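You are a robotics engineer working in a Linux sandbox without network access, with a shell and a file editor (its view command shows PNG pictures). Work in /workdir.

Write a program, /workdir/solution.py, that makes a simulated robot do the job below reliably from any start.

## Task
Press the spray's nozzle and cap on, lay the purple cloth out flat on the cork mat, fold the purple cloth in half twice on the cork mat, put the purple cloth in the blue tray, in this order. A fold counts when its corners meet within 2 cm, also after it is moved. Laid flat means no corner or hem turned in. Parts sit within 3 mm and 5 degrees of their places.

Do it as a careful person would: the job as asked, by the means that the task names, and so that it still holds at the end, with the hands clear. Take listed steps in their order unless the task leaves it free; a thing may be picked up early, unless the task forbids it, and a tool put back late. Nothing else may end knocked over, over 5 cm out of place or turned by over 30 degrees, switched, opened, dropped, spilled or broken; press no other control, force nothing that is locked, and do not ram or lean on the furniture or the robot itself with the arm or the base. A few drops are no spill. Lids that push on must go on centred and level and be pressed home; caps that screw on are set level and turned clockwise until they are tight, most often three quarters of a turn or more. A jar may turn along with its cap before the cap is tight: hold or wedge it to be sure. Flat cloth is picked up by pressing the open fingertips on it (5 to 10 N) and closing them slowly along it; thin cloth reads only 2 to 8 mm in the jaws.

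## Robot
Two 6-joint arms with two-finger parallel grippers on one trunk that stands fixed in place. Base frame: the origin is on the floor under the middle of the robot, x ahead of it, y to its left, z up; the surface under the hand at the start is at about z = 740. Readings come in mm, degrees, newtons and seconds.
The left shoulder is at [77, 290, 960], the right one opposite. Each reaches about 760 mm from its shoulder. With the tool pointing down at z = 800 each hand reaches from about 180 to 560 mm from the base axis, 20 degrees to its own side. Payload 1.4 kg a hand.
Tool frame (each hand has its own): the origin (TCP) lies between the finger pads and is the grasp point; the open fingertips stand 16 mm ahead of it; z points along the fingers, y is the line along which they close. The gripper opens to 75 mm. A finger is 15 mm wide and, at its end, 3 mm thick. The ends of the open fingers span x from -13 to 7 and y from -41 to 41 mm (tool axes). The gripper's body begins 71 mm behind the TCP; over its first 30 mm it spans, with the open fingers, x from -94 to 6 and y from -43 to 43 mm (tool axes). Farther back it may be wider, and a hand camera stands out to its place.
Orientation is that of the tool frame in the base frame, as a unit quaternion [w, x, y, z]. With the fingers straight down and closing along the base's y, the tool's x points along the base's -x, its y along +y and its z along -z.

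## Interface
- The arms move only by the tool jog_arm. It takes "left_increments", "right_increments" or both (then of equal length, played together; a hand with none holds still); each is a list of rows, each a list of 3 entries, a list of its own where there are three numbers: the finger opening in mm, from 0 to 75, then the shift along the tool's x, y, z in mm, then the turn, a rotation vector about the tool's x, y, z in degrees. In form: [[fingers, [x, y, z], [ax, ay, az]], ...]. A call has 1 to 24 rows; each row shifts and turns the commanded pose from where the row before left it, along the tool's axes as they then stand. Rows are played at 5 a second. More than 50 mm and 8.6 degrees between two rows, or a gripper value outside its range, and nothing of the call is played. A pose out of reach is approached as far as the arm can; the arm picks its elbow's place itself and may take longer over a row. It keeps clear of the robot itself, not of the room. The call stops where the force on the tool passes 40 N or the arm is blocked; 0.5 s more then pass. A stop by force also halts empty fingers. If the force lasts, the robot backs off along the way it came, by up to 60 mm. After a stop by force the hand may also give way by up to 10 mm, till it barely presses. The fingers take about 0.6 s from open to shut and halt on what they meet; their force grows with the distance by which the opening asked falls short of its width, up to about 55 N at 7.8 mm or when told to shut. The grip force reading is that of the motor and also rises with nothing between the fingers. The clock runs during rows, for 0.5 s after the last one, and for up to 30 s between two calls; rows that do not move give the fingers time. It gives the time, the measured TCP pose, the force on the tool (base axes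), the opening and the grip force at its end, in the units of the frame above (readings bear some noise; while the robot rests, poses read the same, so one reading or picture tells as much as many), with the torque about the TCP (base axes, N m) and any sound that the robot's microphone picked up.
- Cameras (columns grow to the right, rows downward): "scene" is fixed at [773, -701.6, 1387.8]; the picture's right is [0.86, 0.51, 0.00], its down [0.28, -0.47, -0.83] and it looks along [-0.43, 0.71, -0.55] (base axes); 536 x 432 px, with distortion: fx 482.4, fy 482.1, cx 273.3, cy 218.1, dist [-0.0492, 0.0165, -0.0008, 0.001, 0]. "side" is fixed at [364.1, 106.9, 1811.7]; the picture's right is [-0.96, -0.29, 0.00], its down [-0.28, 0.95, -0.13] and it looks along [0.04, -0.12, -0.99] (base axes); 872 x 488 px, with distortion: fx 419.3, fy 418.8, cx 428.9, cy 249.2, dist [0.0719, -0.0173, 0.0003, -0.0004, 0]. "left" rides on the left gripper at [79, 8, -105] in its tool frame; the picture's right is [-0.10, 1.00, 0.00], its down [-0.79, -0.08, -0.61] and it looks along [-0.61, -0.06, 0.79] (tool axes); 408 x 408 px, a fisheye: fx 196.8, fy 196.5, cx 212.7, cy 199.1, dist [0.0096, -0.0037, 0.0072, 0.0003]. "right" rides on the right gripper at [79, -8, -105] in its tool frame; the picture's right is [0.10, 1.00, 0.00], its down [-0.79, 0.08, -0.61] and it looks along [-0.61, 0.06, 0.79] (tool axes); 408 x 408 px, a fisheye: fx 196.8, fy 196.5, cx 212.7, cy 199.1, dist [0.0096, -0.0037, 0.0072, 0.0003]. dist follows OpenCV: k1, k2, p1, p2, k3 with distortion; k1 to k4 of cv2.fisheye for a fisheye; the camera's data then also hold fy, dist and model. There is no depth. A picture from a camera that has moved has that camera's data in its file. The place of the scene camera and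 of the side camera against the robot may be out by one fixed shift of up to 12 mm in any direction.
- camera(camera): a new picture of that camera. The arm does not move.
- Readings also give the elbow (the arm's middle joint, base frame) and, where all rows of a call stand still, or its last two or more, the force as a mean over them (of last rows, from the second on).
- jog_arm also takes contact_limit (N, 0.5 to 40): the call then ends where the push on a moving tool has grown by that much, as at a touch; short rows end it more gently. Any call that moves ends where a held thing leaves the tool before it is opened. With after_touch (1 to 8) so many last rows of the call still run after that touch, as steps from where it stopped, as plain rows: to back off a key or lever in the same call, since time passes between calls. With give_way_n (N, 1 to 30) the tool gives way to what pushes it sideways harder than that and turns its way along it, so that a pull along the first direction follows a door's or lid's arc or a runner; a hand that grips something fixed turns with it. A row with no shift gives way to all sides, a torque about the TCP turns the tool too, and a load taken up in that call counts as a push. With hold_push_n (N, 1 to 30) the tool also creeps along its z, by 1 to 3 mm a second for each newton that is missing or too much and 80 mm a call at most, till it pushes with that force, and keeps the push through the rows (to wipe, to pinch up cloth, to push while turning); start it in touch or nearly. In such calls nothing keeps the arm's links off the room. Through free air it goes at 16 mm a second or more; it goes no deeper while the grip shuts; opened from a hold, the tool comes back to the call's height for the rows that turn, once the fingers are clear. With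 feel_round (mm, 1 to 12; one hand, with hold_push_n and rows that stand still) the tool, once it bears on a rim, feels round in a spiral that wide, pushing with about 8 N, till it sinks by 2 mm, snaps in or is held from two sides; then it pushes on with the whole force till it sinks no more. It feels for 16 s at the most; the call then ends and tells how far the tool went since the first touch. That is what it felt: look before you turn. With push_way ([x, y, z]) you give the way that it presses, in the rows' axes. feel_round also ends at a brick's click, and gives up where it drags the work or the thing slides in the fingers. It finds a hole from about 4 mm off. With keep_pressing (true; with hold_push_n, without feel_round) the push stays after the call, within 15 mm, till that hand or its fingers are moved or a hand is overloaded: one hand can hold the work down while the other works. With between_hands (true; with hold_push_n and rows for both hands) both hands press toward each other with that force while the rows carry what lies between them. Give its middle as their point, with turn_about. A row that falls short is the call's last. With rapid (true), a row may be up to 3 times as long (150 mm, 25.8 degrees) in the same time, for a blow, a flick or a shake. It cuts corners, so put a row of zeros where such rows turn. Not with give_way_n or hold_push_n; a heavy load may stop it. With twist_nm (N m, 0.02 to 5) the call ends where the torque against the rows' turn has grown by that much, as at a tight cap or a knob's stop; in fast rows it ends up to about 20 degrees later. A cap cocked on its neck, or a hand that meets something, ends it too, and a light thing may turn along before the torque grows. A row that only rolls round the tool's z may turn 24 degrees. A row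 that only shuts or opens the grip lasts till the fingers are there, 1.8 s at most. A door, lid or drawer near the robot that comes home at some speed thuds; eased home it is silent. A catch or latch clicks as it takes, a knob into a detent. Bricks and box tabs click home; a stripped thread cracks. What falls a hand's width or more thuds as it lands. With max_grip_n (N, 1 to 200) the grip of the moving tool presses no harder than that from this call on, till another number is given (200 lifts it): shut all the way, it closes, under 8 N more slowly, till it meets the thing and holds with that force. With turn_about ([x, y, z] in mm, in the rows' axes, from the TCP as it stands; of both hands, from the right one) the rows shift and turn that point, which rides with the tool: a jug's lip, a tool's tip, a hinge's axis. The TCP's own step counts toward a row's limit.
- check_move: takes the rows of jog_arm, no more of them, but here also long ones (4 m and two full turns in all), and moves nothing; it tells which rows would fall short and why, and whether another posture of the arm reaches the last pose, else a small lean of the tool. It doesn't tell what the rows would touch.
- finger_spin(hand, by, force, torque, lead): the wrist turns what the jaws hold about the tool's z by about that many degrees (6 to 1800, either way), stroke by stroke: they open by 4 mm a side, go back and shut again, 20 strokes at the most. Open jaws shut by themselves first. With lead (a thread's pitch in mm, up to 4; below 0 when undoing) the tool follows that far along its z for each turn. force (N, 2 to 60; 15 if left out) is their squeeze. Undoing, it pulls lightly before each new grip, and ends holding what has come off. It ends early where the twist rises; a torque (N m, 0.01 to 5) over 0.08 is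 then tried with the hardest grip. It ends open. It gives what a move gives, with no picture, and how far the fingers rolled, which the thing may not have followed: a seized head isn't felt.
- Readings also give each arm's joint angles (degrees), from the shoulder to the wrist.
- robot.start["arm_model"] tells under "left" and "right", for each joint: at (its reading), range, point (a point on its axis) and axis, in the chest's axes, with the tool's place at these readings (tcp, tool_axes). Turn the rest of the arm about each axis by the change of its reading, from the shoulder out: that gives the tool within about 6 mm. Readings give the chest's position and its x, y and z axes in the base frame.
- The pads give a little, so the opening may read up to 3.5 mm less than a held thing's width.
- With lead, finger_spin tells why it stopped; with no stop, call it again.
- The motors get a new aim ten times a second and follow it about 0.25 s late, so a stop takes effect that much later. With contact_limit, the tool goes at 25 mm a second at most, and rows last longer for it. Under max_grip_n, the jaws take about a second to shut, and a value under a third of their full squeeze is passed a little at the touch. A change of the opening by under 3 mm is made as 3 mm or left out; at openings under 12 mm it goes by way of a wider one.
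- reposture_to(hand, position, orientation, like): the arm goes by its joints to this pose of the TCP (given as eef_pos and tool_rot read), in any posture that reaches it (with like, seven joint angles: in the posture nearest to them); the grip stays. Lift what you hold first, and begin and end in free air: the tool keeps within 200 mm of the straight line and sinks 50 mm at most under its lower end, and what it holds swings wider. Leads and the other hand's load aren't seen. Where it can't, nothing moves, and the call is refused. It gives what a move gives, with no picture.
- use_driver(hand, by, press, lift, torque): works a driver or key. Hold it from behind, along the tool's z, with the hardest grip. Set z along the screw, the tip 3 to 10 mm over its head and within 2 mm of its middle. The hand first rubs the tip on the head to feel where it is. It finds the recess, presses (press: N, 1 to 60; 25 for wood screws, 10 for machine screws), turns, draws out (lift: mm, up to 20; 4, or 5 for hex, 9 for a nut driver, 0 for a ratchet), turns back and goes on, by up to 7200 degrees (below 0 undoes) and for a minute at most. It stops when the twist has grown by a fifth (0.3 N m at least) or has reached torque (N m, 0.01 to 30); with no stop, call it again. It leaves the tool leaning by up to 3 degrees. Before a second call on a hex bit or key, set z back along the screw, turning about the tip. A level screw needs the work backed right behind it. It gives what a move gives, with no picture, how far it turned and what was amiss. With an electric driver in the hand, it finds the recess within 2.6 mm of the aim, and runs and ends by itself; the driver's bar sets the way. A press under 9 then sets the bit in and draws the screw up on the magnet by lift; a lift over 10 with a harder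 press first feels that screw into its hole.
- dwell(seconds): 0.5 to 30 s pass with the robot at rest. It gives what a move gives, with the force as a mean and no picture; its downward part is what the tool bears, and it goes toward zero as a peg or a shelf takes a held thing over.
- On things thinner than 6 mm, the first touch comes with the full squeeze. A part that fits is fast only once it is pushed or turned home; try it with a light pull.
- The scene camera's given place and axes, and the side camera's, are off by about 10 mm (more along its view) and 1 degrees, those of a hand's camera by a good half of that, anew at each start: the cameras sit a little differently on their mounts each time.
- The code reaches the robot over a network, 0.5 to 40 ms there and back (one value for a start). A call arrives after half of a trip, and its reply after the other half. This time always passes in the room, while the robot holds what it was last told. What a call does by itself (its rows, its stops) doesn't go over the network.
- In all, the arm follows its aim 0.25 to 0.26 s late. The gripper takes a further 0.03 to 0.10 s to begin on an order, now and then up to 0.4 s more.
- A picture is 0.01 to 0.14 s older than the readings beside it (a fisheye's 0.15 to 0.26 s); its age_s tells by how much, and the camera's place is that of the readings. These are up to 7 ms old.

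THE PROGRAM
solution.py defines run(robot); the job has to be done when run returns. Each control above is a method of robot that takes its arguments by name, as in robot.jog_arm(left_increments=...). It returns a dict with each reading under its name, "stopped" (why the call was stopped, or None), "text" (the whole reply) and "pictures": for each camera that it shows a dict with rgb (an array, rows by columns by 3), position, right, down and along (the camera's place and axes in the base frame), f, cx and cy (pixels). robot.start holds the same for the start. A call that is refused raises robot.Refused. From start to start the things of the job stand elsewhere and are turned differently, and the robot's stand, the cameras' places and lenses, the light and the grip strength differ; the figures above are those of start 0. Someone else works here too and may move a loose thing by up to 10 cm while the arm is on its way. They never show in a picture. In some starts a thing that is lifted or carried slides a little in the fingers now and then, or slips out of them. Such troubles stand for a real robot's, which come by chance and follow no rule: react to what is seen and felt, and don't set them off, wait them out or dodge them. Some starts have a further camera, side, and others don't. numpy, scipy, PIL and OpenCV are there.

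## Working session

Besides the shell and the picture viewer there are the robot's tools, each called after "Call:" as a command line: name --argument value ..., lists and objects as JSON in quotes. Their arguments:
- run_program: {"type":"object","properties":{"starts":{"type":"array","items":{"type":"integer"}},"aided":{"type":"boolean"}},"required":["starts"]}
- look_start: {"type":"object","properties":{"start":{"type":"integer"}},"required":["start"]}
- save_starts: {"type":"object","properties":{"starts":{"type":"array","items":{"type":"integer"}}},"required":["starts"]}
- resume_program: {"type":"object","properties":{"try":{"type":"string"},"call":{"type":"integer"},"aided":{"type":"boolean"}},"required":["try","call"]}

Start 0 reads:
t: 0.0
left_eef_pos: [309.4, 124.9, 998.0]
left_tool_rot: [0.002, 0.005, 1.0, -0.005]
left_ft_force: [-0.2, -0.2, 0.1]
left_moment: [0.0, -0.01, 0.0]
left_grip_width: 75.0
left_grip_force: 0.1
left_joint angles: [30.7, 15.2, 0.0, 83.2, 81.2, 89.6, 30.1]
left_elbow: [136.9, 254.0, 1215.0]
right_eef_pos: [270.6, -447.6, 996.5]
right_tool_rot: [0.001, 0.006, 1.0, -0.004]
right_ft_force: [0.3, -0.6, -0.2]
right_moment: [-0.02, -0.03, 0.02]
right_grip_width: 75.0
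right_grip_force: 0.2
right_joint angles: [-29.9, 4.7, 0.0, 95.9, 79.1, 90.4, -29.3]
right_elbow: [95.9, -321.1, 1223.0]
chest position: [0.0, -0.1, 960.1]
chest axes: [[1.0, 0.0, 0.0], [0.0, 1.0, 0.0], [0.0, 0.0, 1.0]]
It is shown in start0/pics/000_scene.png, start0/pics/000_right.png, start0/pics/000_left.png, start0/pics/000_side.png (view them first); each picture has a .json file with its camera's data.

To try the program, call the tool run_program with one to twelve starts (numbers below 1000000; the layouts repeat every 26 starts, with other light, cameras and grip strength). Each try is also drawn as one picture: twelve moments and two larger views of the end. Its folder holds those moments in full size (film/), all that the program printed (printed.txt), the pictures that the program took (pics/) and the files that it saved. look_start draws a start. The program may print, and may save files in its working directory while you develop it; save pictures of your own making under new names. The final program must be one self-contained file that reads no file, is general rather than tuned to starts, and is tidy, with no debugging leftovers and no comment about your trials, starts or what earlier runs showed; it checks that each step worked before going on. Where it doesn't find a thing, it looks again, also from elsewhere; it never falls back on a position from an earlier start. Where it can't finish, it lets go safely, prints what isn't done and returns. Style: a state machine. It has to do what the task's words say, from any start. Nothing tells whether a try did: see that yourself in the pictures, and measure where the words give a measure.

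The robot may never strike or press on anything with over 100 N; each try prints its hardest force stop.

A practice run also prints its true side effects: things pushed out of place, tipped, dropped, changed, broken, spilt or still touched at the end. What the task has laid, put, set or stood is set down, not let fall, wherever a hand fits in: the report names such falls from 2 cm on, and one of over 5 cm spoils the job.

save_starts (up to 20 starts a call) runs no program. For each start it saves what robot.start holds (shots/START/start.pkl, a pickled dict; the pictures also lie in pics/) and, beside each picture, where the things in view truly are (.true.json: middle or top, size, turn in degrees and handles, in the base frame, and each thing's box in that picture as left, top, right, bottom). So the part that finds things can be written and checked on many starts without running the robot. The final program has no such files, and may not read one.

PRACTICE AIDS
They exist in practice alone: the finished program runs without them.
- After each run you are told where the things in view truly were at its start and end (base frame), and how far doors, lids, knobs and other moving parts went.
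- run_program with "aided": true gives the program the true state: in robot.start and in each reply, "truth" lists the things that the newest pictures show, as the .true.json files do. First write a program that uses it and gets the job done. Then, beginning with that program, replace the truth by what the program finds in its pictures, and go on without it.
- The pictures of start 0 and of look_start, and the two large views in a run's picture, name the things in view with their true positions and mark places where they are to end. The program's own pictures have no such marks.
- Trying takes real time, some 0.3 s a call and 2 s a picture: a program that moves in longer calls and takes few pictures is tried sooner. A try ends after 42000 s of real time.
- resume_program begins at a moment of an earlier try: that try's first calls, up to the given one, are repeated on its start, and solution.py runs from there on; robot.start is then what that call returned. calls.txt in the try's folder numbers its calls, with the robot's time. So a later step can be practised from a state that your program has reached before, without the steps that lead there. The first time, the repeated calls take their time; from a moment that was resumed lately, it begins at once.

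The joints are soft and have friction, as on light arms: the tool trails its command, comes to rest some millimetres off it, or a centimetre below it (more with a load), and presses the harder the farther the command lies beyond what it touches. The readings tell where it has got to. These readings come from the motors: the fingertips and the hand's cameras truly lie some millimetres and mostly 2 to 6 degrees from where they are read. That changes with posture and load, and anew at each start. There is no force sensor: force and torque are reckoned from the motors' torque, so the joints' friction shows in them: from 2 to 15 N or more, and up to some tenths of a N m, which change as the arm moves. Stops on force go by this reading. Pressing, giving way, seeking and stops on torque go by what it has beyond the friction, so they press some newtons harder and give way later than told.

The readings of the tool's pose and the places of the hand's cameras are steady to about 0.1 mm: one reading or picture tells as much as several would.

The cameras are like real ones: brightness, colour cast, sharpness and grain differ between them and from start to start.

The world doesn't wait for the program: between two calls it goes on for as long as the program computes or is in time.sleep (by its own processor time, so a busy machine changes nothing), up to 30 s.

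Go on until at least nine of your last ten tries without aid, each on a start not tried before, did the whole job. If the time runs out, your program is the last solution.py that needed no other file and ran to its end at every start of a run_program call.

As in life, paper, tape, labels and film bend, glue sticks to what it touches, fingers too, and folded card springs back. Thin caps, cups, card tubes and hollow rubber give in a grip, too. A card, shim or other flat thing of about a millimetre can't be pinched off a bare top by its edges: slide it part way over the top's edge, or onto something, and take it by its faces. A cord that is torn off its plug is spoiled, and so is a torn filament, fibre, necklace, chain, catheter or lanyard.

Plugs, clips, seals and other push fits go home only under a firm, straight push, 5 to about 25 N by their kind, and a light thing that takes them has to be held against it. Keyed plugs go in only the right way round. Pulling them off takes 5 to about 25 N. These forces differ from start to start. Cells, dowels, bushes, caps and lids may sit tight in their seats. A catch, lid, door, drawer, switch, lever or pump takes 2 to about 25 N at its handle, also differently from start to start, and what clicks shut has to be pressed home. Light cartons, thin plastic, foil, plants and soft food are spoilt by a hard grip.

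```bash
cd /workdir; ls -laR . | head -50; for f in start0/pics/*.json; do echo $f; cat $f; echo; done; nproc; free -g; python3 -c "import cv2, scipy, numpy; print(cv2.__version__, scipy.__version__, numpy.__version__)"; python3 --version; pip list 2>/dev/null
```

```text
.:
total 16
drwxr-xr-x  4 agent agent 4096 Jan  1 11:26 .
drwxr-xr-x 22 root  root  4096 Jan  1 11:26 ..
drwxr-xr-x  2 agent agent 4096 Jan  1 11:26 pics
drwxr-xr-x  3 agent agent 4096 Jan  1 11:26 start0

./pics:
total 8
drwxr-xr-x 2 agent agent 4096 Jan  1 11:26 .
drwxr-xr-x 4 agent agent 4096 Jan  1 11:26 ..

./start0:
total 12
drwxr-xr-x 3 agent agent 4096 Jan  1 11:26 .
drwxr-xr-x 4 agent agent 4096 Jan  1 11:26 ..
drwxr-xr-x 2 agent agent 4096 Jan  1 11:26 pics

./start0/pics:
total 1416
drwxr-xr-x 2 agent agent   4096 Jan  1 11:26 .
drwxr-xr-x 3 agent agent   4096 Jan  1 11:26 ..
-rw-r--r-- 1 agent agent    272 Jan  1  1970 000_left.json
-rw-r--r-- 1 agent agent 231858 Jan  1  1970 000_left.png
-rw-r--r-- 1 agent agent    274 Jan  1  1970 000_right.json
-rw-r--r-- 1 agent agent 245425 Jan  1  1970 000_right.png
-rw-r--r-- 1 agent agent    270 Jan  1  1970 000_scene.json
-rw-r--r-- 1 agent agent 335522 Jan  1  1970 000_scene.png
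-rw-r--r-- 1 agent agent    274 Jan  1  1970 000_side.json
-rw-r--r-- 1 agent agent 607578 Jan  1  1970 000_side.png
start0/pics/000_left.json
{"position": [230.5, 134.3, 1101.9], "right": [0.1089, 0.994, -0.0088], "down": [0.7841, -0.0805, 0.6154], "along": [0.611, -0.0739, -0.7881], "f": 196.8, "cx": 212.7, "cy": 199.1, "fy": 196.5, "dist": [0.0096, -0.0037, 0.0072, 0.0003], "model": "fisheye", "age_s": 0.213}
start0/pics/000_right.json
{"position": [190.8, -453.1, 1100.5], "right": [-0.0848, 0.9964, -0.0083], "down": [0.7872, 0.0721, 0.6125], "along": [0.6109, 0.0454, -0.7904], "f": 196.8, "cx": 212.7, "cy": 199.1, "fy": 196.5, "dist": [0.0096, -0.0037, 0.0072, 0.0003], "model": "fisheye", "age_s": 0.199}
start0/pics/000_scene.json
{"position": [773.0, -701.6, 1387.8], "right": [0.8578, 0.5141, 0.0], "down": [0.284, -0.474, -0.8335], "along": [-0.4285, 0.7149, -0.5525], "f": 482.4, "cx": 273.3, "cy": 218.1, "fy": 482.1, "dist": [-0.0492, 0.0165, -0.0008, 0.001, 0], "model": "radial", "age_s": 0.1}
start0/pics/000_side.json
{"position": [364.1, 106.9, 1811.7], "right": [-0.9579, -0.287, 0.0], "down": [-0.2847, 0.9502, -0.1265], "along": [0.0363, -0.1212, -0.992], "f": 419.3, "cx": 428.9, "cy": 249.2, "fy": 418.8, "dist": [0.0719, -0.0173, 0.0003, -0.0004, 0], "model": "radial", "age_s": 0.098}
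2
               total        used        free      shared  buff/cache   available
Mem:               3           0           3           0           0           3
Swap:              0           0           0
4.12.0 1.16.1 2.3.5
Python 3.13.15
```

View /workdir/start0/pics/000_scene.png

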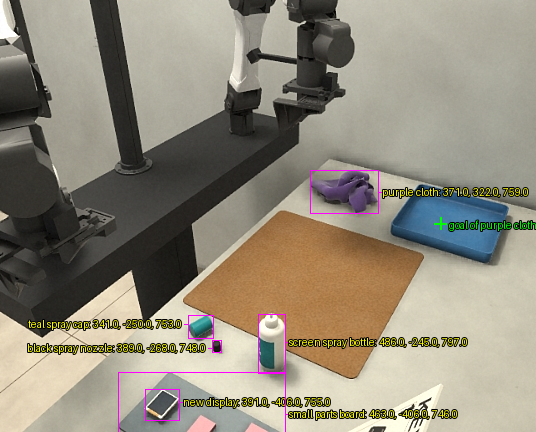

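View /workdir/start0/pics/000_side.png

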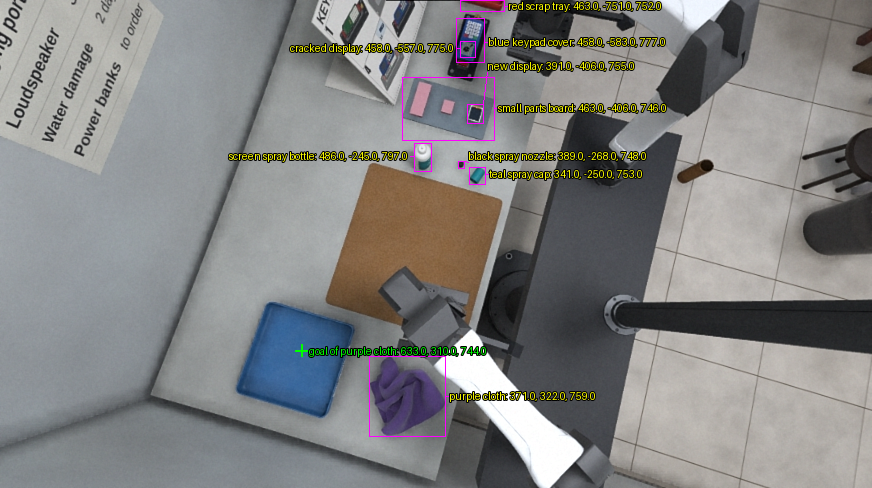

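View /workdir/start0/pics/000_left.png

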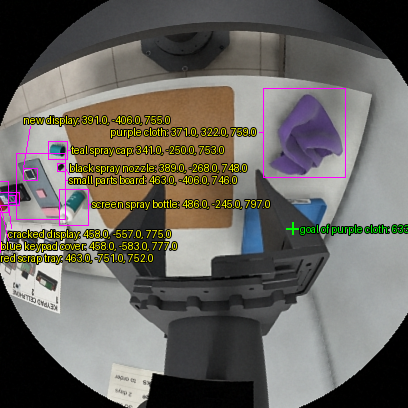

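View /workdir/start0/pics/000_right.png

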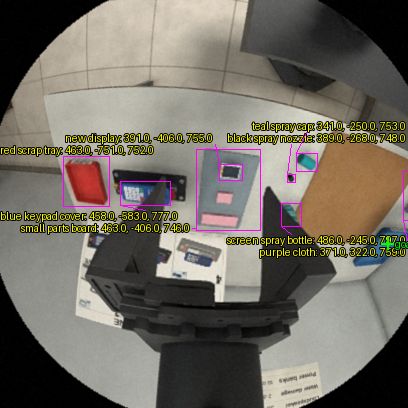

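Call:
save_starts --starts '[0,1,2,3,4,5,6,7,8,9,10,11,12,13,14,15,16,17,18,19]'

```text
shots/0: start.pkl, pics/000_scene.true.json, pics/000_right.true.json, pics/000_left.true.json, pics/000_side.true.json
shots/1: start.pkl, pics/000_scene.true.json, pics/000_right.true.json, pics/000_left.true.json, pics/000_side.true.json
shots/2: start.pkl, pics/000_scene.true.json, pics/000_right.true.json, pics/000_left.true.json, pics/000_side.true.json
shots/3: start.pkl, pics/000_scene.true.json, pics/000_right.true.json, pics/000_left.true.json, pics/000_side.true.json
shots/4: start.pkl, pics/000_scene.true.json, pics/000_right.true.json, pics/000_left.true.json, pics/000_side.true.json
shots/5: start.pkl, pics/000_scene.true.json, pics/000_right.true.json, pics/000_left.true.json, pics/000_side.true.json
shots/6: start.pkl, pics/000_scene.true.json, pics/000_right.true.json, pics/000_left.true.json, pics/000_side.true.json
shots/7: start.pkl, pics/000_scene.true.json, pics/000_right.true.json, pics/000_left.true.json, pics/000_side.true.json
shots/8: start.pkl, pics/000_scene.true.json, pics/000_right.true.json, pics/000_left.true.json, pics/000_side.true.json
shots/9: start.pkl, pics/000_scene.true.json, pics/000_right.true.json, pics/000_left.true.json, pics/000_side.true.json
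shots/10: start.pkl, pics/000_scene.true.json, pics/000_right.true.json, pics/000_left.true.json, pics/000_side.true.json
shots/11: start.pkl, pics/000_scene.true.json, pics/000_right.true.json, pics/000_left.true.json, pics/000_side.true.json
shots/12: start.pkl, pics/000_scene.true.json, pics/000_right.true.json, pics/000_left.true.json, pics/000_side.true.json
shots/13: start.pkl, pics/000_scene.true.json, pics/000_right.true.json, pics/000_left.true.json, pics/000_side.true.json
shots/14: start.pkl, pics/000_scene.true.json, pics/000_right.true.json, pics/000_left.true.json, pics/000_side.true.json
shots/15: start.pkl, pics/000_scene.true.json, pics/000_right.true.json, pics/000_left.true.json, pics/000_side.true.json
shots/16: start.pkl, pics/000_scene.true.json, pics/000_right.true.json, pics/000_left.true.json, pics/000_side.true.json
shots/17: start.pkl, pics/000_scene.true.json, pics/000_right.true.json, pics/000_left.true.json, pics/000_side.true.json
shots/18: start.pkl, pics/000_scene.true.json, pics/000_right.true.json, pics/000_left.true.json, pics/000_side.true.json
shots/19: start.pkl, pics/000_scene.true.json, pics/000_right.true.json, pics/000_left.true.json, pics/000_side.true.json
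```

Call:
save_starts --starts '[20,21,22,23,24,25,26,27,28,29,30,31,32,33,34,35,36,37,38,39]'

```text
shots/20: start.pkl, pics/000_scene.true.json, pics/000_right.true.json, pics/000_left.true.json, pics/000_side.true.json
shots/21: start.pkl, pics/000_scene.true.json, pics/000_right.true.json, pics/000_left.true.json, pics/000_side.true.json
shots/22: start.pkl, pics/000_scene.true.json, pics/000_right.true.json, pics/000_left.true.json, pics/000_side.true.json
shots/23: start.pkl, pics/000_scene.true.json, pics/000_right.true.json, pics/000_left.true.json, pics/000_side.true.json
shots/24: start.pkl, pics/000_scene.true.json, pics/000_right.true.json, pics/000_left.true.json, pics/000_side.true.json
shots/25: start.pkl, pics/000_scene.true.json, pics/000_right.true.json, pics/000_left.true.json, pics/000_side.true.json
shots/26: start.pkl, pics/000_scene.true.json, pics/000_right.true.json, pics/000_left.true.json, pics/000_side.true.json
shots/27: start.pkl, pics/000_scene.true.json, pics/000_right.true.json, pics/000_left.true.json, pics/000_side.true.json
shots/28: start.pkl, pics/000_scene.true.json, pics/000_right.true.json, pics/000_left.true.json, pics/000_side.true.json
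shots/29: start.pkl, pics/000_scene.true.json, pics/000_right.true.json, pics/000_left.true.json, pics/000_side.true.json
shots/30: start.pkl, pics/000_scene.true.json, pics/000_right.true.json, pics/000_left.true.json, pics/000_side.true.json
shots/31: start.pkl, pics/000_scene.true.json, pics/000_right.true.json, pics/000_left.true.json, pics/000_side.true.json
shots/32: start.pkl, pics/000_scene.true.json, pics/000_right.true.json, pics/000_left.true.json, pics/000_side.true.json
shots/33: start.pkl, pics/000_scene.true.json, pics/000_right.true.json, pics/000_left.true.json, pics/000_side.true.json
shots/34: start.pkl, pics/000_scene.true.json, pics/000_right.true.json, pics/000_left.true.json, pics/000_side.true.json
shots/35: start.pkl, pics/000_scene.true.json, pics/000_right.true.json, pics/000_left.true.json, pics/000_side.true.json
shots/36: start.pkl, pics/000_scene.true.json, pics/000_right.true.json, pics/000_left.true.json, pics/000_side.true.json
shots/37: start.pkl, pics/000_scene.true.json, pics/000_right.true.json, pics/000_left.true.json, pics/000_side.true.json
shots/38: start.pkl, pics/000_scene.true.json, pics/000_right.true.json, pics/000_left.true.json, pics/000_side.true.json
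shots/39: start.pkl, pics/000_scene.true.json, pics/000_right.true.json, pics/000_left.true.json, pics/000_side.true.json
```

```bash
cd /workdir; ls shots/0 shots/0/pics; cat shots/0/pics/000_scene.true.json; echo; cat shots/0/pics/000_side.true.json; python3 -c "
import pickle
d=pickle.load(open('shots/0/start.pkl','rb'))
for k,v in d.items():
    if k=='pictures':
        for c,p in v.items(): print(c,{a:(b if a!='rgb' else b.shape) for a,b in p.items()})
    else: print(k,':',v)
"
```

```text
shots/0:
pics
start.pkl

shots/0/pics:
000_left.json
000_left.png
000_left.true.json
000_right.json
000_right.png
000_right.true.json
000_scene.json
000_scene.png
000_scene.true.json
000_side.json
000_side.png
000_side.true.json
{"time_s": 0.0, "things": [{"name": "screen spray bottle", "centre": [486.0, -245.0, 797.0], "size": [42.0, 42.0, 113.0], "yaw": -74.0, "tilt": 0, "foot_top_z": [740.0, 853.0], "box": [258, 314, 285, 373]}, {"name": "black spray nozzle", "centre": [389.0, -268.0, 748.0], "size": [14.0, 14.0, 16.0], "yaw": 77.0, "tilt": 0, "foot_top_z": [740.0, 756.0], "box": [212, 340, 221, 352]}, {"name": "teal spray cap", "centre": [341.0, -250.0, 753.0], "size": [26.0, 26.0, 36.0], "yaw": 71.0, "tilt": 90, "foot_top_z": [740.0, 766.0], "box": [188, 315, 213, 338]}, {"name": "purple cloth", "centre": [371.0, 322.0, 759.0], "corners": [[265.0, 312.0, 750.0], [336.0, 253.0, 767.0], [451.0, 321.0, 743.0], [381.0, 419.0, 741.0]], "top_z": 801.0, "own_corners": [[451.0, 321.0, 743.0], [423.0, 248.0, 741.0], [302.0, 335.0, 741.0], [381.0, 419.0, 741.0]], "lies_open": 0.24, "box": [310, 170, 378, 213]}, {"name": "cork mat", "top": [438.0, -20.0, 743.0], "size": [370.0, 350.0], "yaw": -90.0}, {"name": "blue tray", "top": [633.0, 310.0, 744.0], "size": [212.0, 212.0], "yaw":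 -90.0}, {"name": "new display", "centre": [391.0, -406.0, 755.0], "size": [40.0, 33.0, 4.0], "yaw": -90.0, "tilt": 0, "foot_top_z": [753.0, 757.0], "box": [145, 389, 179, 420]}, {"name": "cracked display", "centre": [458.0, -557.0, 775.0], "size": [40.0, 33.0, 4.0], "yaw": -90.0, "tilt": 0, "foot_top_z": [773.0, 777.0]}, {"name": "blue keypad cover", "centre": [458.0, -583.0, 777.0], "size": [112.0, 47.0, 7.0], "yaw": -90.0, "tilt": 0, "foot_top_z": [773.0, 780.0]}, {"name": "small parts board", "centre": [463.0, -406.0, 746.0], "size": [116.0, 220.0, 13.0], "yaw": -90.0, "tilt": 0, "foot_top_z": [740.0, 753.0], "box": [118, 372, 285, 444]}, {"name": "red scrap tray", "centre": [463.0, -751.0, 752.0], "size": [95.0, 120.0, 24.0], "yaw": -90.0, "tilt": 0, "foot_top_z": [740.0, 764.0]}]}
{"time_s": 0.0, "things": [{"name": "screen spray bottle", "centre": [486.0, -245.0, 797.0], "size": [42.0, 42.0, 113.0], "yaw": -74.0, "tilt": 0, "foot_top_z": [740.0, 853.0], "box": [414, 143, 431, 171]}, {"name": "black spray nozzle", "centre": [389.0, -268.0, 748.0], "size": [14.0, 14.0, 16.0], "yaw": 77.0, "tilt": 0, "foot_top_z": [740.0, 756.0], "box": [458, 161, 464, 168]}, {"name": "teal spray cap", "centre": [341.0, -250.0, 753.0], "size": [26.0, 26.0, 36.0], "yaw": 71.0, "tilt": 90, "foot_top_z": [740.0, 766.0], "box": [469, 167, 485, 184]}, {"name": "purple cloth", "centre": [371.0, 322.0, 759.0], "corners": [[265.0, 312.0, 750.0], [336.0, 253.0, 767.0], [451.0, 321.0, 743.0], [381.0, 419.0, 741.0]], "top_z": 801.0, "own_corners": [[451.0, 321.0, 743.0], [423.0, 248.0, 741.0], [302.0, 335.0, 741.0], [381.0, 419.0, 741.0]], "lies_open": 0.24, "box": [369, 356, 445, 436]}, {"name": "cork mat", "top": [438.0, -20.0, 743.0], "size": [370.0, 350.0], "yaw": -90.0}, {"name": "blue tray",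 "top": [633.0, 310.0, 744.0], "size": [212.0, 212.0], "yaw": -90.0}, {"name": "new display", "centre": [391.0, -406.0, 755.0], "size": [40.0, 33.0, 4.0], "yaw": -90.0, "tilt": 0, "foot_top_z": [753.0, 757.0], "box": [467, 104, 483, 123]}, {"name": "cracked display", "centre": [458.0, -557.0, 775.0], "size": [40.0, 33.0, 4.0], "yaw": -90.0, "tilt": 0, "foot_top_z": [773.0, 777.0], "box": [460, 41, 475, 57]}, {"name": "blue keypad cover", "centre": [458.0, -583.0, 777.0], "size": [112.0, 47.0, 7.0], "yaw": -90.0, "tilt": 0, "foot_top_z": [773.0, 780.0], "box": [456, 18, 484, 62]}, {"name": "small parts board", "centre": [463.0, -406.0, 746.0], "size": [116.0, 220.0, 13.0], "yaw": -90.0, "tilt": 0, "foot_top_z": [740.0, 753.0], "box": [402, 77, 494, 140]}, {"name": "red scrap tray", "centre": [463.0, -751.0, 752.0], "size": [95.0, 120.0, 24.0], "yaw": -90.0, "tilt": 0, "foot_top_z": [740.0, 764.0], "box": [460, 0, 504, 11]}]}stopped : None
text : t: 0.0
left_eef_pos: [309.4, 124.9, 998.0]
left_tool_rot: [0.002, 0.005, 1.0, -0.005]
left_ft_force: [-0.2, -0.2, 0.1]
left_moment: [0.0, -0.01, 0.0]
left_grip_width: 75.0
left_grip_force: 0.1
left_joint angles: [30.7, 15.2, 0.0, 83.2, 81.2, 89.6, 30.1]
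left_elbow: [136.9, 254.0, 1215.0]
right_eef_pos: [270.6, -447.6, 996.5]
right_tool_rot: [0.001, 0.006, 1.0, -0.004]
right_ft_force: [0.3, -0.6, -0.2]
right_moment: [-0.02, -0.03, 0.02]
right_grip_width: 75.0
right_grip_force: 0.2
right_joint angles: [-29.9, 4.7, 0.0, 95.9, 79.1, 90.4, -29.3]
right_elbow: [95.9, -321.1, 1223.0]
chest position: [0.0, -0.1, 960.1]
chest axes: [[1.0, 0.0, 0.0], [0.0, 1.0, 0.0], [0.0, 0.0, 1.0]]
t : 0.0
left_eef_pos : [309.4, 124.9, 998.0]
left_tool_rot : [0.002, 0.005, 1.0, -0.005]
left_ft_force : [-0.2, -0.2, 0.1]
left_moment : [0.0, -0.01, 0.0]
left_grip_width : 75.0
left_grip_force : 0.1
left_joint angles : [30.7, 15.2, 0.0, 83.2, 81.2, 89.6, 30.1]
left_elbow : [136.9, 254.0, 1215.0]
right_eef_pos : [270.6, -447.6, 996.5]
right_tool_rot : [0.001, 0.006, 1.0, -0.004]
right_ft_force : [0.3, -0.6, -0.2]
right_moment : [-0.02, -0.03, 0.02]
right_grip_width : 75.0
right_grip_force : 0.2
right_joint angles : [-29.9, 4.7, 0.0, 95.9, 79.1, 90.4, -29.3]
right_elbow : [95.9, -321.1, 1223.0]
chest position : [0.0, -0.1, 960.1]
chest axes : [[1.0, 0.0, 0.0], [0.0, 1.0, 0.0], [0.0, 0.0, 1.0]]
scene {'position': array([ 773. , -701.6, 1387.8]), 'right': array([0.8578, 0.5141, 0.    ]), 'down': array([ 0.284 , -0.474 , -0.8335]), 'along': array([-0.4285,  0.7149, -0.5525]), 'f': 482.4, 'cx': 273.3, 'cy': 218.1, 'fy': 482.1, 'dist': array([-0.0492,  0.0165, -0.0008,  0.001 ,  0.    ]), 'model': 'radial', 'age_s': 0.1, 'rgb': (432, 536, 3)}
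right {'position': array([ 190.8, -453.1, 1100.5]), 'right': array([-0.0848,  0.9964, -0.0083]), 'down': array([0.7872, 0.0721, 0.6125]), 'along': array([ 0.6109,  0.0454, -0.7904]), 'f': 196.8, 'cx': 212.7, 'cy': 199.1, 'fy': 196.5, 'dist': array([ 0.0096, -0.0037,  0.0072,  0.0003]), 'model': 'fisheye', 'age_s': 0.199, 'rgb': (408, 408, 3)}
left {'position': array([ 230.5,  134.3, 1101.9]), 'right': array([ 0.1089,  0.994 , -0.0088]), 'down': array([ 0.7841, -0.0805,  0.6154]), 'along': array([ 0.611 , -0.0739, -0.7881]), 'f': 196.8, 'cx': 212.7, 'cy': 199.1, 'fy': 196.5, 'dist': array([ 0.0096, -0.0037,  0.0072,  0.0003]), 'model': 'fisheye', 'age_s': 0.213, 'rgb': (408, 408, 3)}
side {'position': array([ 364.1,  106.9, 1811.7]), 'right': array([-0.9579, -0.287 ,  0.    ]), 'down': array([-0.2847,  0.9502, -0.1265]), 'along': array([ 0.0363, -0.1212, -0.992 ]), 'f': 419.3, 'cx': 428.9, 'cy': 249.2, 'fy': 418.8, 'dist': array([ 0.0719, -0.0173,  0.0003, -0.0004,  0.    ]), 'model': 'radial', 'age_s': 0.098, 'rgb': (488, 872, 3)}
arm_model : {'left': {'at': [30.67, 15.21, 0.0, 83.17, 81.19, 89.59, 30.07], 'range': [[-148.0, 173.0], [-88.0, 118.0], [0.0, 0.0], [2.0, 175.0], [-88.0, 88.0], [2.0, 178.0], [-118.0, 118.0]], 'point': [[60.0, 300.0, -40.9], [77.2, 289.8, 0.0], [77.2, 289.8, 0.0], [136.8, 254.4, 254.8], [352.7, 126.3, 278.4], [387.2, 105.9, 204.7], [353.3, 125.7, 169.1]], 'axis': [[0.0, 0.0, -1.0], [0.5101, 0.8601, 0.0], [0.0, 0.0, 0.0], [0.5101, 0.8601, 0.0], [0.5101, 0.8601, 0.0], [0.8601, -0.5101, 0.0075], [-0.0028, 0.01, 0.9999]], 'slides': [False, False, False, False, False, False, False], 'tcp': [309.7, 124.9, 38.0], 'tool_axes': [[-0.9999, 0.0106, -0.0029], [0.0106, 0.9999, -0.0099], [0.0028, -0.01, -0.9999]]}, 'right': {'at': [-29.95, 4.67, 0.0, 95.94,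 79.07, 90.42, -29.26], 'range': [[-148.0, 173.0], [-88.0, 118.0], [0.0, 0.0], [2.0, 175.0], [-88.0, 88.0], [2.0, 178.0], [-118.0, 118.0]], 'point': [[60.0, -300.0, -40.9], [77.3, -310.0, 0.0], [77.3, -310.0, 0.0], [96.0, -320.7, 263.1], [314.2, -446.4, 277.0], [348.8, -466.4, 203.2], [314.6, -447.0, 167.7]], 'axis': [[0.0, 0.0, 1.0], [0.4992, 0.8665, 0.0], [0.0, 0.0, 0.0], [0.4992, 0.8665, 0.0], [0.4992, 0.8665, 0.0], [-0.8665, 0.4992, -0.0056], [0.0012, -0.0091, -1.0]], 'slides': [False, False, False, False, False, False, False], 'tcp': [270.7, -447.6, 36.6], 'tool_axes': [[-0.9999, 0.012, -0.0013], [0.012, 0.9999, -0.0091], [0.0012, -0.0091, -1.0]]}}
```

```bash
cd /workdir; mkdir -p tools view; cat > tools/summ.py <<'E'
import json,pickle,glob,numpy as np
for s in range(40):
    d=pickle.load(open(f'shots/{s}/start.pkl','rb'))
    T={}
    for f in glob.glob(f'shots/{s}/pics/*.true.json'):
        for t in json.load(open(f))['things']: T[t['name']]=t
    print('==',s,list(d['pictures']),d['left_eef_pos'],d['right_eef_pos'],d['chest position'],'scene',d['pictures']['scene']['position'],d['pictures']['scene']['rgb'].shape[:2], d['pictures']['left']['rgb'].shape[:2])
    for n,t in T.items():
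        if any(k in n for k in ('spray','mat','blue tray')):
            print('   ',n,t.get('centre',t.get('top')),t['size'],t['yaw'],t.get('tilt'))
        elif 'cloth' in n: print('   ',n,t['centre'],t['top_z'],t['lies_open'],t['own_corners'])
    print('    others:',[ (n,t.get('centre',t.get('top'))) for n,t in T.items() if not any(k in n for k in ('spray','mat','blue tray','cloth'))][:1], len(T))
E
python3 tools/summ.py | head -190
```

```text
== 0 ['scene', 'right', 'left', 'side'] [309.4, 124.9, 998.0] [270.6, -447.6, 996.5] [0.0, -0.1, 960.1] scene [ 773.  -701.6 1387.8] (432, 536) (408, 408)
    screen spray bottle [486.0, -245.0, 797.0] [42.0, 42.0, 113.0] -74.0 0
    black spray nozzle [389.0, -268.0, 748.0] [14.0, 14.0, 16.0] 77.0 0
    teal spray cap [341.0, -250.0, 753.0] [26.0, 26.0, 36.0] 71.0 90
    purple cloth [371.0, 322.0, 759.0] 801.0 0.24 [[451.0, 321.0, 743.0], [423.0, 248.0, 741.0], [302.0, 335.0, 741.0], [381.0, 419.0, 741.0]]
    cork mat [438.0, -20.0, 743.0] [370.0, 350.0] -90.0 None
    blue tray [633.0, 310.0, 744.0] [212.0, 212.0] -90.0 None
    others: [('new display', [391.0, -406.0, 755.0])] 11
== 1 ['scene', 'right', 'left', 'side'] [305.6, 134.4, 998.4] [248.7, -469.5, 1018.5] [-0.1, -0.0, 960.0] scene [ 761.7 -589.1 1614. ] (432, 536) (408, 408)
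    screen spray bottle [488.0, -296.0, 797.0] [42.0, 42.0, 113.0] 156.0 0
    black spray nozzle [517.0, -355.0, 748.0] [14.0, 14.0, 16.0] 59.0 0
    teal spray cap [403.0, -334.0, 753.0] [26.0, 26.0, 36.0] -171.0 90
    purple cloth [458.0, 277.0, 761.0] 801.0 0.3 [[535.0, 284.0, 752.0], [497.0, 222.0, 741.0], [389.0, 252.0, 741.0], [397.0, 376.0, 741.0]]
    cork mat [538.0, -70.0, 743.0] [370.0, 350.0] -90.0 None
    blue tray [733.0, 260.0, 744.0] [212.0, 212.0] -90.0 None
    others: [('new display', [491.0, -456.0, 755.0])] 10
== 2 ['scene', 'right', 'left', 'side'] [299.2, 151.7, 997.9] [268.9, -448.3, 1025.4] [0.0, -0.1, 960.1] scene [ 720.5 -547.7 1547.8] (432, 536) (408, 408)
    screen spray bottle [296.0, -282.0, 797.0] [42.0, 42.0, 113.0] -51.0 0
    black spray nozzle [410.0, -270.0, 748.0] [14.0, 14.0, 16.0] 41.0 0
    teal spray cap [606.0, -227.0, 753.0] [26.0, 26.0, 36.0] -101.0 90
    purple cloth [356.0, 263.0, 757.0] 798.0 0.32 [[438.0, 274.0, 742.0], [401.0, 203.0, 741.0], [280.0, 263.0, 741.0], [301.0, 387.0, 741.0]]
    cork mat [388.0, -20.0, 743.0] [370.0, 350.0] -90.0 None
    blue tray [583.0, 310.0, 755.0] [220.0, 220.0, 30.0] -90.0 0
    others: [('new display', [341.0, -406.0, 755.0])] 12
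== 3 ['scene', 'right', 'left', 'side'] [259.8, 84.3, 998.1] [259.5, -464.0, 998.2] [0.1, -0.0, 959.9] scene [ 867.5 -652.3 1473.6] (432, 536) (408, 408)
    screen spray bottle [352.0, -407.0, 797.0] [42.0, 42.0, 113.0] -98.0 0
    black spray nozzle [435.0, -234.0, 748.0] [14.0, 14.0, 16.0] -66.0 0
    teal spray cap [425.0, -281.0, 753.0] [26.0, 26.0, 36.0] -25.0 90
    purple cloth [435.0, 336.0, 760.0] 798.0 0.24 [[512.0, 374.0, 743.0], [502.0, 288.0, 742.0], [373.0, 289.0, 741.0], [401.0, 379.0, 793.0]]
    cork mat [488.0, -20.0, 743.0] [370.0, 350.0] -90.0 None
    blue tray [683.0, 310.0, 744.0] [212.0, 212.0] -90.0 None
    others: [('new display', [441.0, -406.0, 755.0])] 10
== 4 ['scene', 'right', 'left', 'side'] [306.0, 133.4, 998.3] [311.9, -124.7, 998.2] [-0.1, 0.1, 960.0] scene [ 631.1 -649.9 1434.8] (432, 536) (408, 408)
    screen spray bottle [515.0, -283.0, 797.0] [42.0, 42.0, 113.0] 98.0 0
    black spray nozzle [438.0, -335.0, 748.0] [14.0, 14.0, 16.0] 107.0 0
    teal spray cap [590.0, -305.0, 753.0] [26.0, 26.0, 36.0] -175.0 90
    purple cloth [493.0, 298.0, 759.0] 798.0 0.26 [[562.0, 332.0, 746.0], [539.0, 253.0, 741.0], [437.0, 276.0, 741.0], [420.0, 395.0, 741.0]]
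    cork mat [538.0, -70.0, 743.0] [370.0, 350.0] -90.0 None
    blue tray [733.0, 260.0, 744.0] [212.0, 212.0] -90.0 None
    others: [] 6
== 5 ['scene', 'right', 'left', 'side'] [287.4, 170.7, 997.8] [311.9, -115.8, 998.7] [0.0, -0.1, 960.2] scene [ 462.8 -684.5 1505. ] (432, 536) (408, 408)
    screen spray bottle [431.0, -272.0, 797.0] [42.0, 42.0, 113.0] 127.0 0
    black spray nozzle [368.0, -245.0, 748.0] [14.0, 14.0, 16.0] -67.0 0
    teal spray cap [328.0, -317.0, 753.0] [26.0, 26.0, 36.0] 93.0 90
    purple cloth [437.0, 316.0, 762.0] 799.0 0.26 [[512.0, 361.0, 742.0], [512.0, 274.0, 741.0], [378.0, 270.0, 741.0], [401.0, 403.0, 741.0]]
    cork mat [488.0, -20.0, 743.0] [370.0, 350.0] -90.0 None
    blue tray [683.0, 310.0, 744.0] [212.0, 212.0] -90.0 None
    others: [('new display', [441.0, -406.0, 755.0])] 7
== 6 ['scene', 'right', 'left', 'side'] [264.8, 75.1, 1020.7] [250.8, -473.7, 997.4] [0.0, 0.0, 960.1] scene [ 673.6 -659.2 1534. ] (432, 536) (408, 408)
    screen spray bottle [599.0, -309.0, 797.0] [42.0, 42.0, 113.0] 13.0 0
    black spray nozzle [357.0, -319.0, 748.0] [14.0, 14.0, 16.0] -60.0 0
    teal spray cap [430.0, -328.0, 753.0] [26.0, 26.0, 36.0] -111.0 90
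    purple cloth [398.0, 292.0, 759.0] 798.0 0.28 [[478.0, 321.0, 741.0], [451.0, 239.0, 742.0], [314.0, 256.0, 741.0], [339.0, 386.0, 741.0]]
    cork mat [438.0, -70.0, 743.0] [370.0, 350.0] -90.0 None
    blue tray [633.0, 260.0, 744.0] [212.0, 212.0] -90.0 None
    others: [('new display', [391.0, -456.0, 755.0])] 10
== 7 ['scene', 'right', 'left', 'side'] [299.4, 148.2, 997.9] [269.2, -452.7, 1021.7] [0.1, -0.0, 960.2] scene [ 605.5 -673.2 1508.7] (432, 536) (408, 408)
    screen spray bottle [505.0, -296.0, 797.0] [42.0, 42.0, 113.0] -22.0 0
    black spray nozzle [681.0, -186.0, 748.0] [14.0, 14.0, 16.0] -71.0 0
    teal spray cap [388.0, -263.0, 753.0] [26.0, 26.0, 36.0] 121.0 90
    purple cloth [397.0, 373.0, 760.0] 798.0 0.28 [[476.0, 394.0, 754.0], [451.0, 316.0, 742.0], [315.0, 346.0, 741.0], [345.0, 479.0, 743.0]]
    cork mat [438.0, -20.0, 743.0] [370.0, 350.0] -90.0 None
    blue tray [633.0, 310.0, 755.0] [220.0, 220.0, 30.0] -90.0 0
    others: [('new display', [391.0, -406.0, 755.0])] 11
== 8 ['scene', 'right', 'left', 'side'] [265.0, 66.6, 998.4] [249.2, -474.7, 997.5] [-0.1, 0.1, 960.1] scene [ 593.3 -895.3 1180.9] (432, 536) (408, 408)
    screen spray bottle [421.0, -311.0, 797.0] [42.0, 42.0, 113.0] 146.0 0
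    black spray nozzle [319.0, -321.0, 748.0] [14.0, 14.0, 16.0] -52.0 0
    teal spray cap [642.0, -341.0, 753.0] [26.0, 26.0, 36.0] -154.0 90
    purple cloth [400.0, 219.0, 758.0] 800.0 0.3 [[483.0, 238.0, 741.0], [443.0, 160.0, 741.0], [324.0, 205.0, 741.0], [348.0, 337.0, 741.0]]
    cork mat [438.0, -70.0, 743.0] [370.0, 350.0] -90.0 None
    blue tray [633.0, 260.0, 744.0] [212.0, 212.0] -90.0 None
    others: [('new display', [391.0, -456.0, 755.0])] 10
== 9 ['scene', 'right', 'left', 'side'] [309.5, 125.8, 998.0] [246.9, -478.9, 997.3] [-0.2, 0.0, 960.0] scene [ 759.2 -794.5 1413. ] (432, 536) (408, 408)
    screen spray bottle [411.0, -402.0, 797.0] [42.0, 42.0, 113.0] 3.0 0
    black spray nozzle [370.0, -285.0, 748.0] [14.0, 14.0, 16.0] 41.0 0
    teal spray cap [592.0, -337.0, 753.0] [26.0, 26.0, 36.0] -72.0 90
    purple cloth [469.0, 280.0, 760.0] 801.0 0.26 [[550.0, 273.0, 742.0], [493.0, 208.0, 741.0], [391.0, 303.0, 741.0], [492.0, 371.0, 741.0]]
    cork mat [538.0, -70.0, 743.0] [370.0, 350.0] -90.0 None
    blue tray [733.0, 260.0, 744.0] [212.0, 212.0] -90.0 None
    others: [('new display', [491.0, -456.0, 755.0])] 10
== 10 ['scene', 'right', 'left', 'side'] [308.2, 128.4, 998.2] [265.9, -452.8, 996.6] [0.1, 0.0, 959.9] scene [ 495.8 -747.5 1494.1] (432, 536) (408, 408)
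    screen spray bottle [462.0, -277.0, 797.0] [42.0, 42.0, 113.0] -55.0 0
    black spray nozzle [406.0, -268.0, 748.0] [14.0, 14.0, 16.0] -148.0 0
    teal spray cap [629.0, -252.0, 753.0] [26.0, 26.0, 36.0] 48.0 90
    purple cloth [473.0, 343.0, 759.0] 801.0 0.31 [[556.0, 360.0, 741.0], [523.0, 282.0, 742.0], [387.0, 318.0, 741.0], [416.0, 461.0, 741.0]]
    cork mat [538.0, -20.0, 743.0] [370.0, 350.0] -90.0 None
    blue tray [733.0, 310.0, 744.0] [212.0, 212.0] -90.0 None
    others: [('new display', [491.0, -406.0, 755.0])] 10
== 11 ['scene', 'right', 'left', 'side'] [301.6, 146.8, 997.9] [265.7, -455.4, 997.9] [0.1, 0.2, 959.9] scene [ 740.6 -865.2 1048.4] (432, 536) (408, 408)
    screen spray bottle [593.0, -276.0, 797.0] [42.0, 42.0, 113.0] 165.0 0
    black spray nozzle [410.0, -289.0, 748.0] [14.0, 14.0, 16.0] -45.0 0
    teal spray cap [365.0, -291.0, 753.0] [26.0, 26.0, 36.0] 80.0 90
    purple cloth [426.0, 292.0, 759.0] 797.0 0.27 [[509.0, 292.0, 741.0], [466.0, 216.0, 741.0], [358.0, 305.0, 741.0], [449.0, 390.0, 741.0]]
    cork mat [488.0, -20.0, 743.0] [370.0, 350.0] -90.0 None
    blue tray [683.0, 310.0, 744.0] [212.0, 212.0] -90.0 None
    others: [('new display', [441.0, -406.0, 755.0])] 11
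== 12 ['scene', 'right', 'left', 'side'] [314.0, 119.6, 997.8] [264.6, -450.4, 995.8] [0.0, 0.0, 960.2] scene [ 655.6 -834.6 1280.4] (432, 536) (408, 408)
    screen spray bottle [421.0, -286.0, 797.0] [42.0, 42.0, 113.0] 59.0 0
    black spray nozzle [697.0, -268.0, 748.0] [14.0, 14.0, 16.0] -175.0 0
    teal spray cap [570.0, -238.0, 753.0] [26.0, 26.0, 36.0] 137.0 90
    purple cloth [417.0, 320.0, 758.0] 797.0 0.3 [[500.0, 334.0, 741.0], [463.0, 258.0, 742.0], [325.0, 313.0, 741.0], [362.0, 434.0, 741.0]]
    cork mat [488.0, -20.0, 743.0] [370.0, 350.0] -90.0 None
    blue tray [683.0, 310.0, 744.0] [212.0, 212.0] -90.0 None
    others: [('new display', [441.0, -406.0, 755.0])] 10
== 13 ['scene', 'right', 'left', 'side'] [263.9, 77.0, 998.2] [250.2, -473.6, 997.1] [-0.0, -0.0, 960.0] scene [ 786.8 -779.7 1372.6] (432, 536) (408, 408)
    screen spray bottle [483.0, -340.0, 797.0] [42.0, 42.0, 113.0] -126.0 0
    black spray nozzle [547.0, -359.0, 748.0] [14.0, 14.0, 16.0] -7.0 0
    teal spray cap [553.0, -301.0, 753.0] [26.0, 26.0, 36.0] 38.0 90
    purple cloth [456.0, 293.0, 760.0] 799.0 0.26 [[522.0, 349.0, 742.0], [541.0, 237.0, 744.0], [377.0, 265.0, 741.0], [452.0, 407.0, 747.0]]
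    cork mat [488.0, -70.0, 743.0] [370.0, 350.0] -90.0 None
    blue tray [683.0, 260.0, 744.0] [212.0, 212.0] -90.0 None
    others: [('new display', [441.0, -456.0, 755.0])] 10
== 14 ['scene', 'right', 'left', 'side'] [264.1, 66.4, 998.4] [249.1, -474.2, 1027.4] [0.0, 0.2, 960.1] scene [ 625.7 -932.  1133.9] (432, 536) (408, 408)
    screen spray bottle [409.0, -350.0, 797.0] [42.0, 42.0, 113.0] 107.0 0
    black spray nozzle [627.0, -317.0, 748.0] [14.0, 14.0, 16.0] -90.0 0
    teal spray cap [512.0, -310.0, 753.0] [26.0, 26.0, 36.0] -104.0 90
    purple cloth [468.0, 234.0, 758.0] 795.0 0.26 [[550.0, 239.0, 741.0], [497.0, 161.0, 742.0], [394.0, 242.0, 741.0], [462.0, 338.0, 741.0]]
    cork mat [538.0, -70.0, 743.0] [370.0, 350.0] -90.0 None
    blue tray [733.0, 260.0, 744.0] [212.0, 212.0] -90.0 None
    others: [('new display', [491.0, -456.0, 755.0])] 10
== 15 ['scene', 'right', 'left', 'side'] [266.9, 67.2, 997.8] [251.1, -475.9, 1030.4] [-0.1, -0.0, 959.9] scene [ 571.4 -692.7 1532.3] (432, 536) (408, 408)
    screen spray bottle [508.0, -316.0, 797.0] [42.0, 42.0, 113.0] 51.0 0
    black spray nozzle [395.0, -326.0, 748.0] [14.0, 14.0, 16.0] -157.0 0
    teal spray cap [304.0, -304.0, 753.0] [26.0, 26.0, 36.0] -119.0 90
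    purple cloth [384.0, 272.0, 759.0] 794.0 0.29 [[462.0, 310.0, 755.0], [441.0, 230.0, 741.0], [299.0, 249.0, 741.0], [302.0, 367.0, 751.0]]
    cork mat [438.0, -70.0, 743.0] [370.0, 350.0] -90.0 None
    blue tray [633.0, 260.0, 744.0] [212.0, 212.0] -90.0 None
    others: [('new display', [391.0, -456.0, 755.0])] 10
== 16 ['scene', 'right', 'left', 'side'] [306.9, 131.9, 998.2] [254.6, -97.0, 1022.9] [0.0, 0.2, 959.9] scene [ 526.7 -737.1 1402.6] (432, 536) (408, 408)
    screen spray bottle [425.0, -261.0, 797.0] [42.0, 42.0, 113.0] 76.0 0
    black spray nozzle [394.0, -315.0, 748.0] [14.0, 14.0, 16.0] -15.0 0
    teal spray cap [343.0, -309.0, 753.0] [26.0, 26.0, 36.0] 44.0 90
    purple cloth [433.0, 327.0, 758.0] 800.0 0.29 [[515.0, 337.0, 750.0], [482.0, 262.0, 742.0], [354.0, 322.0, 741.0], [361.0, 436.0, 741.0]]
    cork mat [488.0, -20.0, 743.0] [370.0, 350.0] -90.0 None
    blue tray [683.0, 310.0, 744.0] [212.0, 212.0] -90.0 None
    others: [('new display', [441.0, -406.0, 755.0])] 7
== 17 ['scene', 'right', 'left', 'side'] [262.8, 79.6, 998.0] [250.6, -472.2, 996.8] [-0.0, -0.1, 960.0] scene [ 511.9 -942.3 1138.9] (432, 536) (408, 408)
    screen spray bottle [410.0, -359.0, 797.0] [42.0, 42.0, 113.0] -82.0 0
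    black spray nozzle [466.0, -319.0, 748.0] [14.0, 14.0, 16.0] 95.0 0
    teal spray cap [761.0, -252.0, 753.0] [26.0, 26.0, 36.0] 161.0 90
    purple cloth [462.0, 263.0, 758.0] 796.0 0.28 [[533.0, 300.0, 741.0], [535.0, 210.0, 747.0], [393.0, 217.0, 741.0], [374.0, 354.0, 741.0]]
    cork mat [538.0, -70.0, 743.0] [370.0, 350.0] -90.0 None
    blue tray [733.0, 260.0, 744.0] [212.0, 212.0] -90.0 None
    others: [('new display', [491.0, -456.0, 755.0])] 10
== 18 ['scene', 'right', 'left', 'side'] [298.1, 154.5, 997.9] [281.9, -426.6, 996.7] [-0.3, 0.0, 960.2] scene [ 807.1 -675.  1372.4] (432, 536) (408, 408)
    screen spray bottle [549.0, -191.0, 797.0] [42.0, 42.0, 113.0] 0.0 0
    black spray nozzle [313.0, -230.0, 748.0] [14.0, 14.0, 16.0] 25.0 0
    teal spray cap [471.0, -260.0, 753.0] [26.0, 26.0, 36.0] 61.0 90
    purple cloth [378.0, 318.0, 758.0] 795.0 0.29 [[451.0, 365.0, 742.0], [455.0, 282.0, 743.0], [313.0, 261.0, 741.0], [305.0, 397.0, 741.0]]
    cork mat [438.0, 30.0, 743.0] [370.0, 350.0] -90.0 None
    blue tray [633.0, 360.0, 744.0] [212.0, 212.0] -90.0 None
    others: [('new display', [391.0, -356.0, 755.0])] 11
== 19 ['scene', 'right', 'left', 'side'] [304.3, 140.0, 997.9] [250.2, -475.7, 997.2] [-0.1, -0.1, 960.0] scene [ 622.5 -789.2 1405.3] (432, 536) (408, 408)
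    screen spray bottle [672.0, -320.0, 797.0] [42.0, 42.0, 113.0] -100.0 0
    black spray nozzle [499.0, -357.0, 748.0] [14.0, 14.0, 16.0] 77.0 0
    teal spray cap [400.0, -345.0, 753.0] [26.0, 26.0, 36.0] -159.0 90
    purple cloth [443.0, 279.0, 760.0] 807.0 0.28 [[512.0, 337.0, 746.0], [509.0, 250.0, 741.0], [369.0, 229.0, 741.0], [363.0, 367.0, 741.0]]
    cork mat [488.0, -70.0, 743.0] [370.0, 350.0] -90.0 None
    blue tray [683.0, 260.0, 744.0] [212.0, 212.0] -90.0 None
    others: [('new display', [441.0, -456.0, 755.0])] 10
== 20 ['scene', 'right', 'left', 'side'] [290.4, 166.8, 997.9] [277.2, -431.8, 995.7] [-0.1, 0.1, 960.1] scene [ 704.2 -612.7 1514.7] (432, 536) (408, 408)
    screen spray bottle [487.0, -238.0, 797.0] [42.0, 42.0, 113.0] 52.0 0
    black spray nozzle [279.0, -306.0, 748.0] [14.0, 14.0, 16.0] 18.0 0
    teal spray cap [318.0, -258.0, 753.0] [26.0, 26.0, 36.0] 170.0 90
    purple cloth [396.0, 328.0, 759.0] 796.0 0.29 [[471.0, 355.0, 751.0], [472.0, 278.0, 745.0], [331.0, 305.0, 741.0], [322.0, 425.0, 741.0]]
    cork mat [438.0, 30.0, 743.0] [370.0, 350.0] -90.0 None
    blue tray [633.0, 360.0, 744.0] [212.0, 212.0] -90.0 None
    others: [('new display', [391.0, -356.0, 755.0])] 11
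== 21 ['scene', 'right', 'left', 'side'] [262.6, 82.0, 998.0] [249.7, -475.7, 998.0] [0.1, -0.0, 960.0] scene [ 715.9 -845.1 1387.8] (432, 536) (408, 408)
    screen spray bottle [459.0, -352.0, 797.0] [42.0, 42.0, 113.0] 105.0 0
    black spray nozzle [360.0, -349.0, 748.0] [14.0, 14.0, 16.0] -110.0 0
    teal spray cap [541.0, -288.0, 753.0] [26.0, 26.0, 36.0] -133.0 90
    purple cloth [468.0, 273.0, 759.0] 803.0 0.31 [[557.0, 279.0, 749.0], [516.0, 208.0, 741.0], [399.0, 274.0, 741.0], [425.0, 387.0, 741.0]]
    cork mat [538.0, -70.0, 743.0] [370.0, 350.0] -90.0 None
    blue tray [733.0, 260.0, 744.0] [212.0, 212.0] -90.0 None
    others: [('new display', [491.0, -456.0, 755.0])] 10
== 22 ['scene', 'right', 'left', 'side'] [258.9, 86.5, 998.2] [250.9, -475.0, 1027.9] [-0.1, 0.1, 960.1] scene [ 830.6 -918.6 1071.2] (432, 536) (408, 408)
    screen spray bottle [429.0, -356.0, 797.0] [42.0, 42.0, 113.0] 12.0 0
    black spray nozzle [617.0, -339.0, 748.0] [14.0, 14.0, 16.0] -179.0 0
    teal spray cap [500.0, -283.0, 753.0] [26.0, 26.0, 36.0] -92.0 90
    purple cloth [456.0, 290.0, 759.0] 801.0 0.28 [[534.0, 313.0, 741.0], [506.0, 236.0, 741.0], [391.0, 260.0, 742.0], [380.0, 394.0, 741.0]]
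    cork mat [538.0, -70.0, 743.0] [370.0, 350.0] -90.0 None
    blue tray [733.0, 260.0, 744.0] [212.0, 212.0] -90.0 None
    others: [('new display', [491.0, -456.0, 755.0])] 11
== 23 ['scene', 'right', 'left', 'side'] [308.0, 133.1, 998.0] [264.3, -455.9, 1022.0] [0.0, 0.0, 960.0] scene [ 622.2 -899.9 1088.8] (432, 536) (408, 408)
    screen spray bottle [651.0, -265.0, 797.0] [42.0, 42.0, 113.0] -25.0 0
    black spray nozzle [417.0, -266.0, 748.0] [14.0, 14.0, 16.0] 78.0 0
    teal spray cap [362.0, -373.0, 753.0] [26.0, 26.0, 36.0] -177.0 90
    purple cloth [456.0, 295.0, 758.0] 800.0 0.26 [[540.0, 304.0, 741.0], [505.0, 225.0, 747.0], [371.0, 290.0, 741.0], [474.0, 379.0, 744.0]]
    cork mat [488.0, -20.0, 743.0] [370.0, 350.0] -90.0 NoneException ignored on flushing sys.stdout:
BrokenPipeError: [Errno 32] Broken pipe
```

```bash
cd /workdir; cat > tools/mont.py <<'E'
import sys,cv2,numpy as np
def mont(files,out,cols,w,labels=None):
    ims=[]
    for i,f in enumerate(files):
        im=cv2.imread(f) if isinstance(f,str) else f
        if im is None: im=np.zeros((10,10,3),np.uint8)
        h=int(round(im.shape[0]*w/im.shape[1]))
        im=cv2.resize(im,(w,h),interpolation=cv2.INTER_AREA if w<im.shape[1] else cv2.INTER_CUBIC)
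        lab=labels[i] if labels else (f.split('/')[-1] if isinstance(f,str) else str(i))
        cv2.putText(im,str(lab),(3,14),0,0.5,(0,255,255),1)
        ims.append(im)
    H=max(i.shape[0] for i in ims)
    ims=[np.pad(i,((0,H-i.shape[0]),(0,0),(0,0))) for i in ims]
    while len(ims)%cols: ims.append(np.zeros_like(ims[0]))
    cv2.imwrite(out,np.vstack([np.hstack(ims[i:i+cols]) for i in range(0,len(ims),cols)]))
if __name__=='__main__':
    mont(sys.argv[4:],sys.argv[1],int(sys.argv[2]),int(sys.argv[3]))
E
python3 -c "
import sys; sys.path.insert(0,'tools')
from mont import mont
mont([f'shots/{s}/pics/000_scene.png' for s in range(12)],'view/a.png',4,480,list(range(12)))
"
```

```text
(no output)
```

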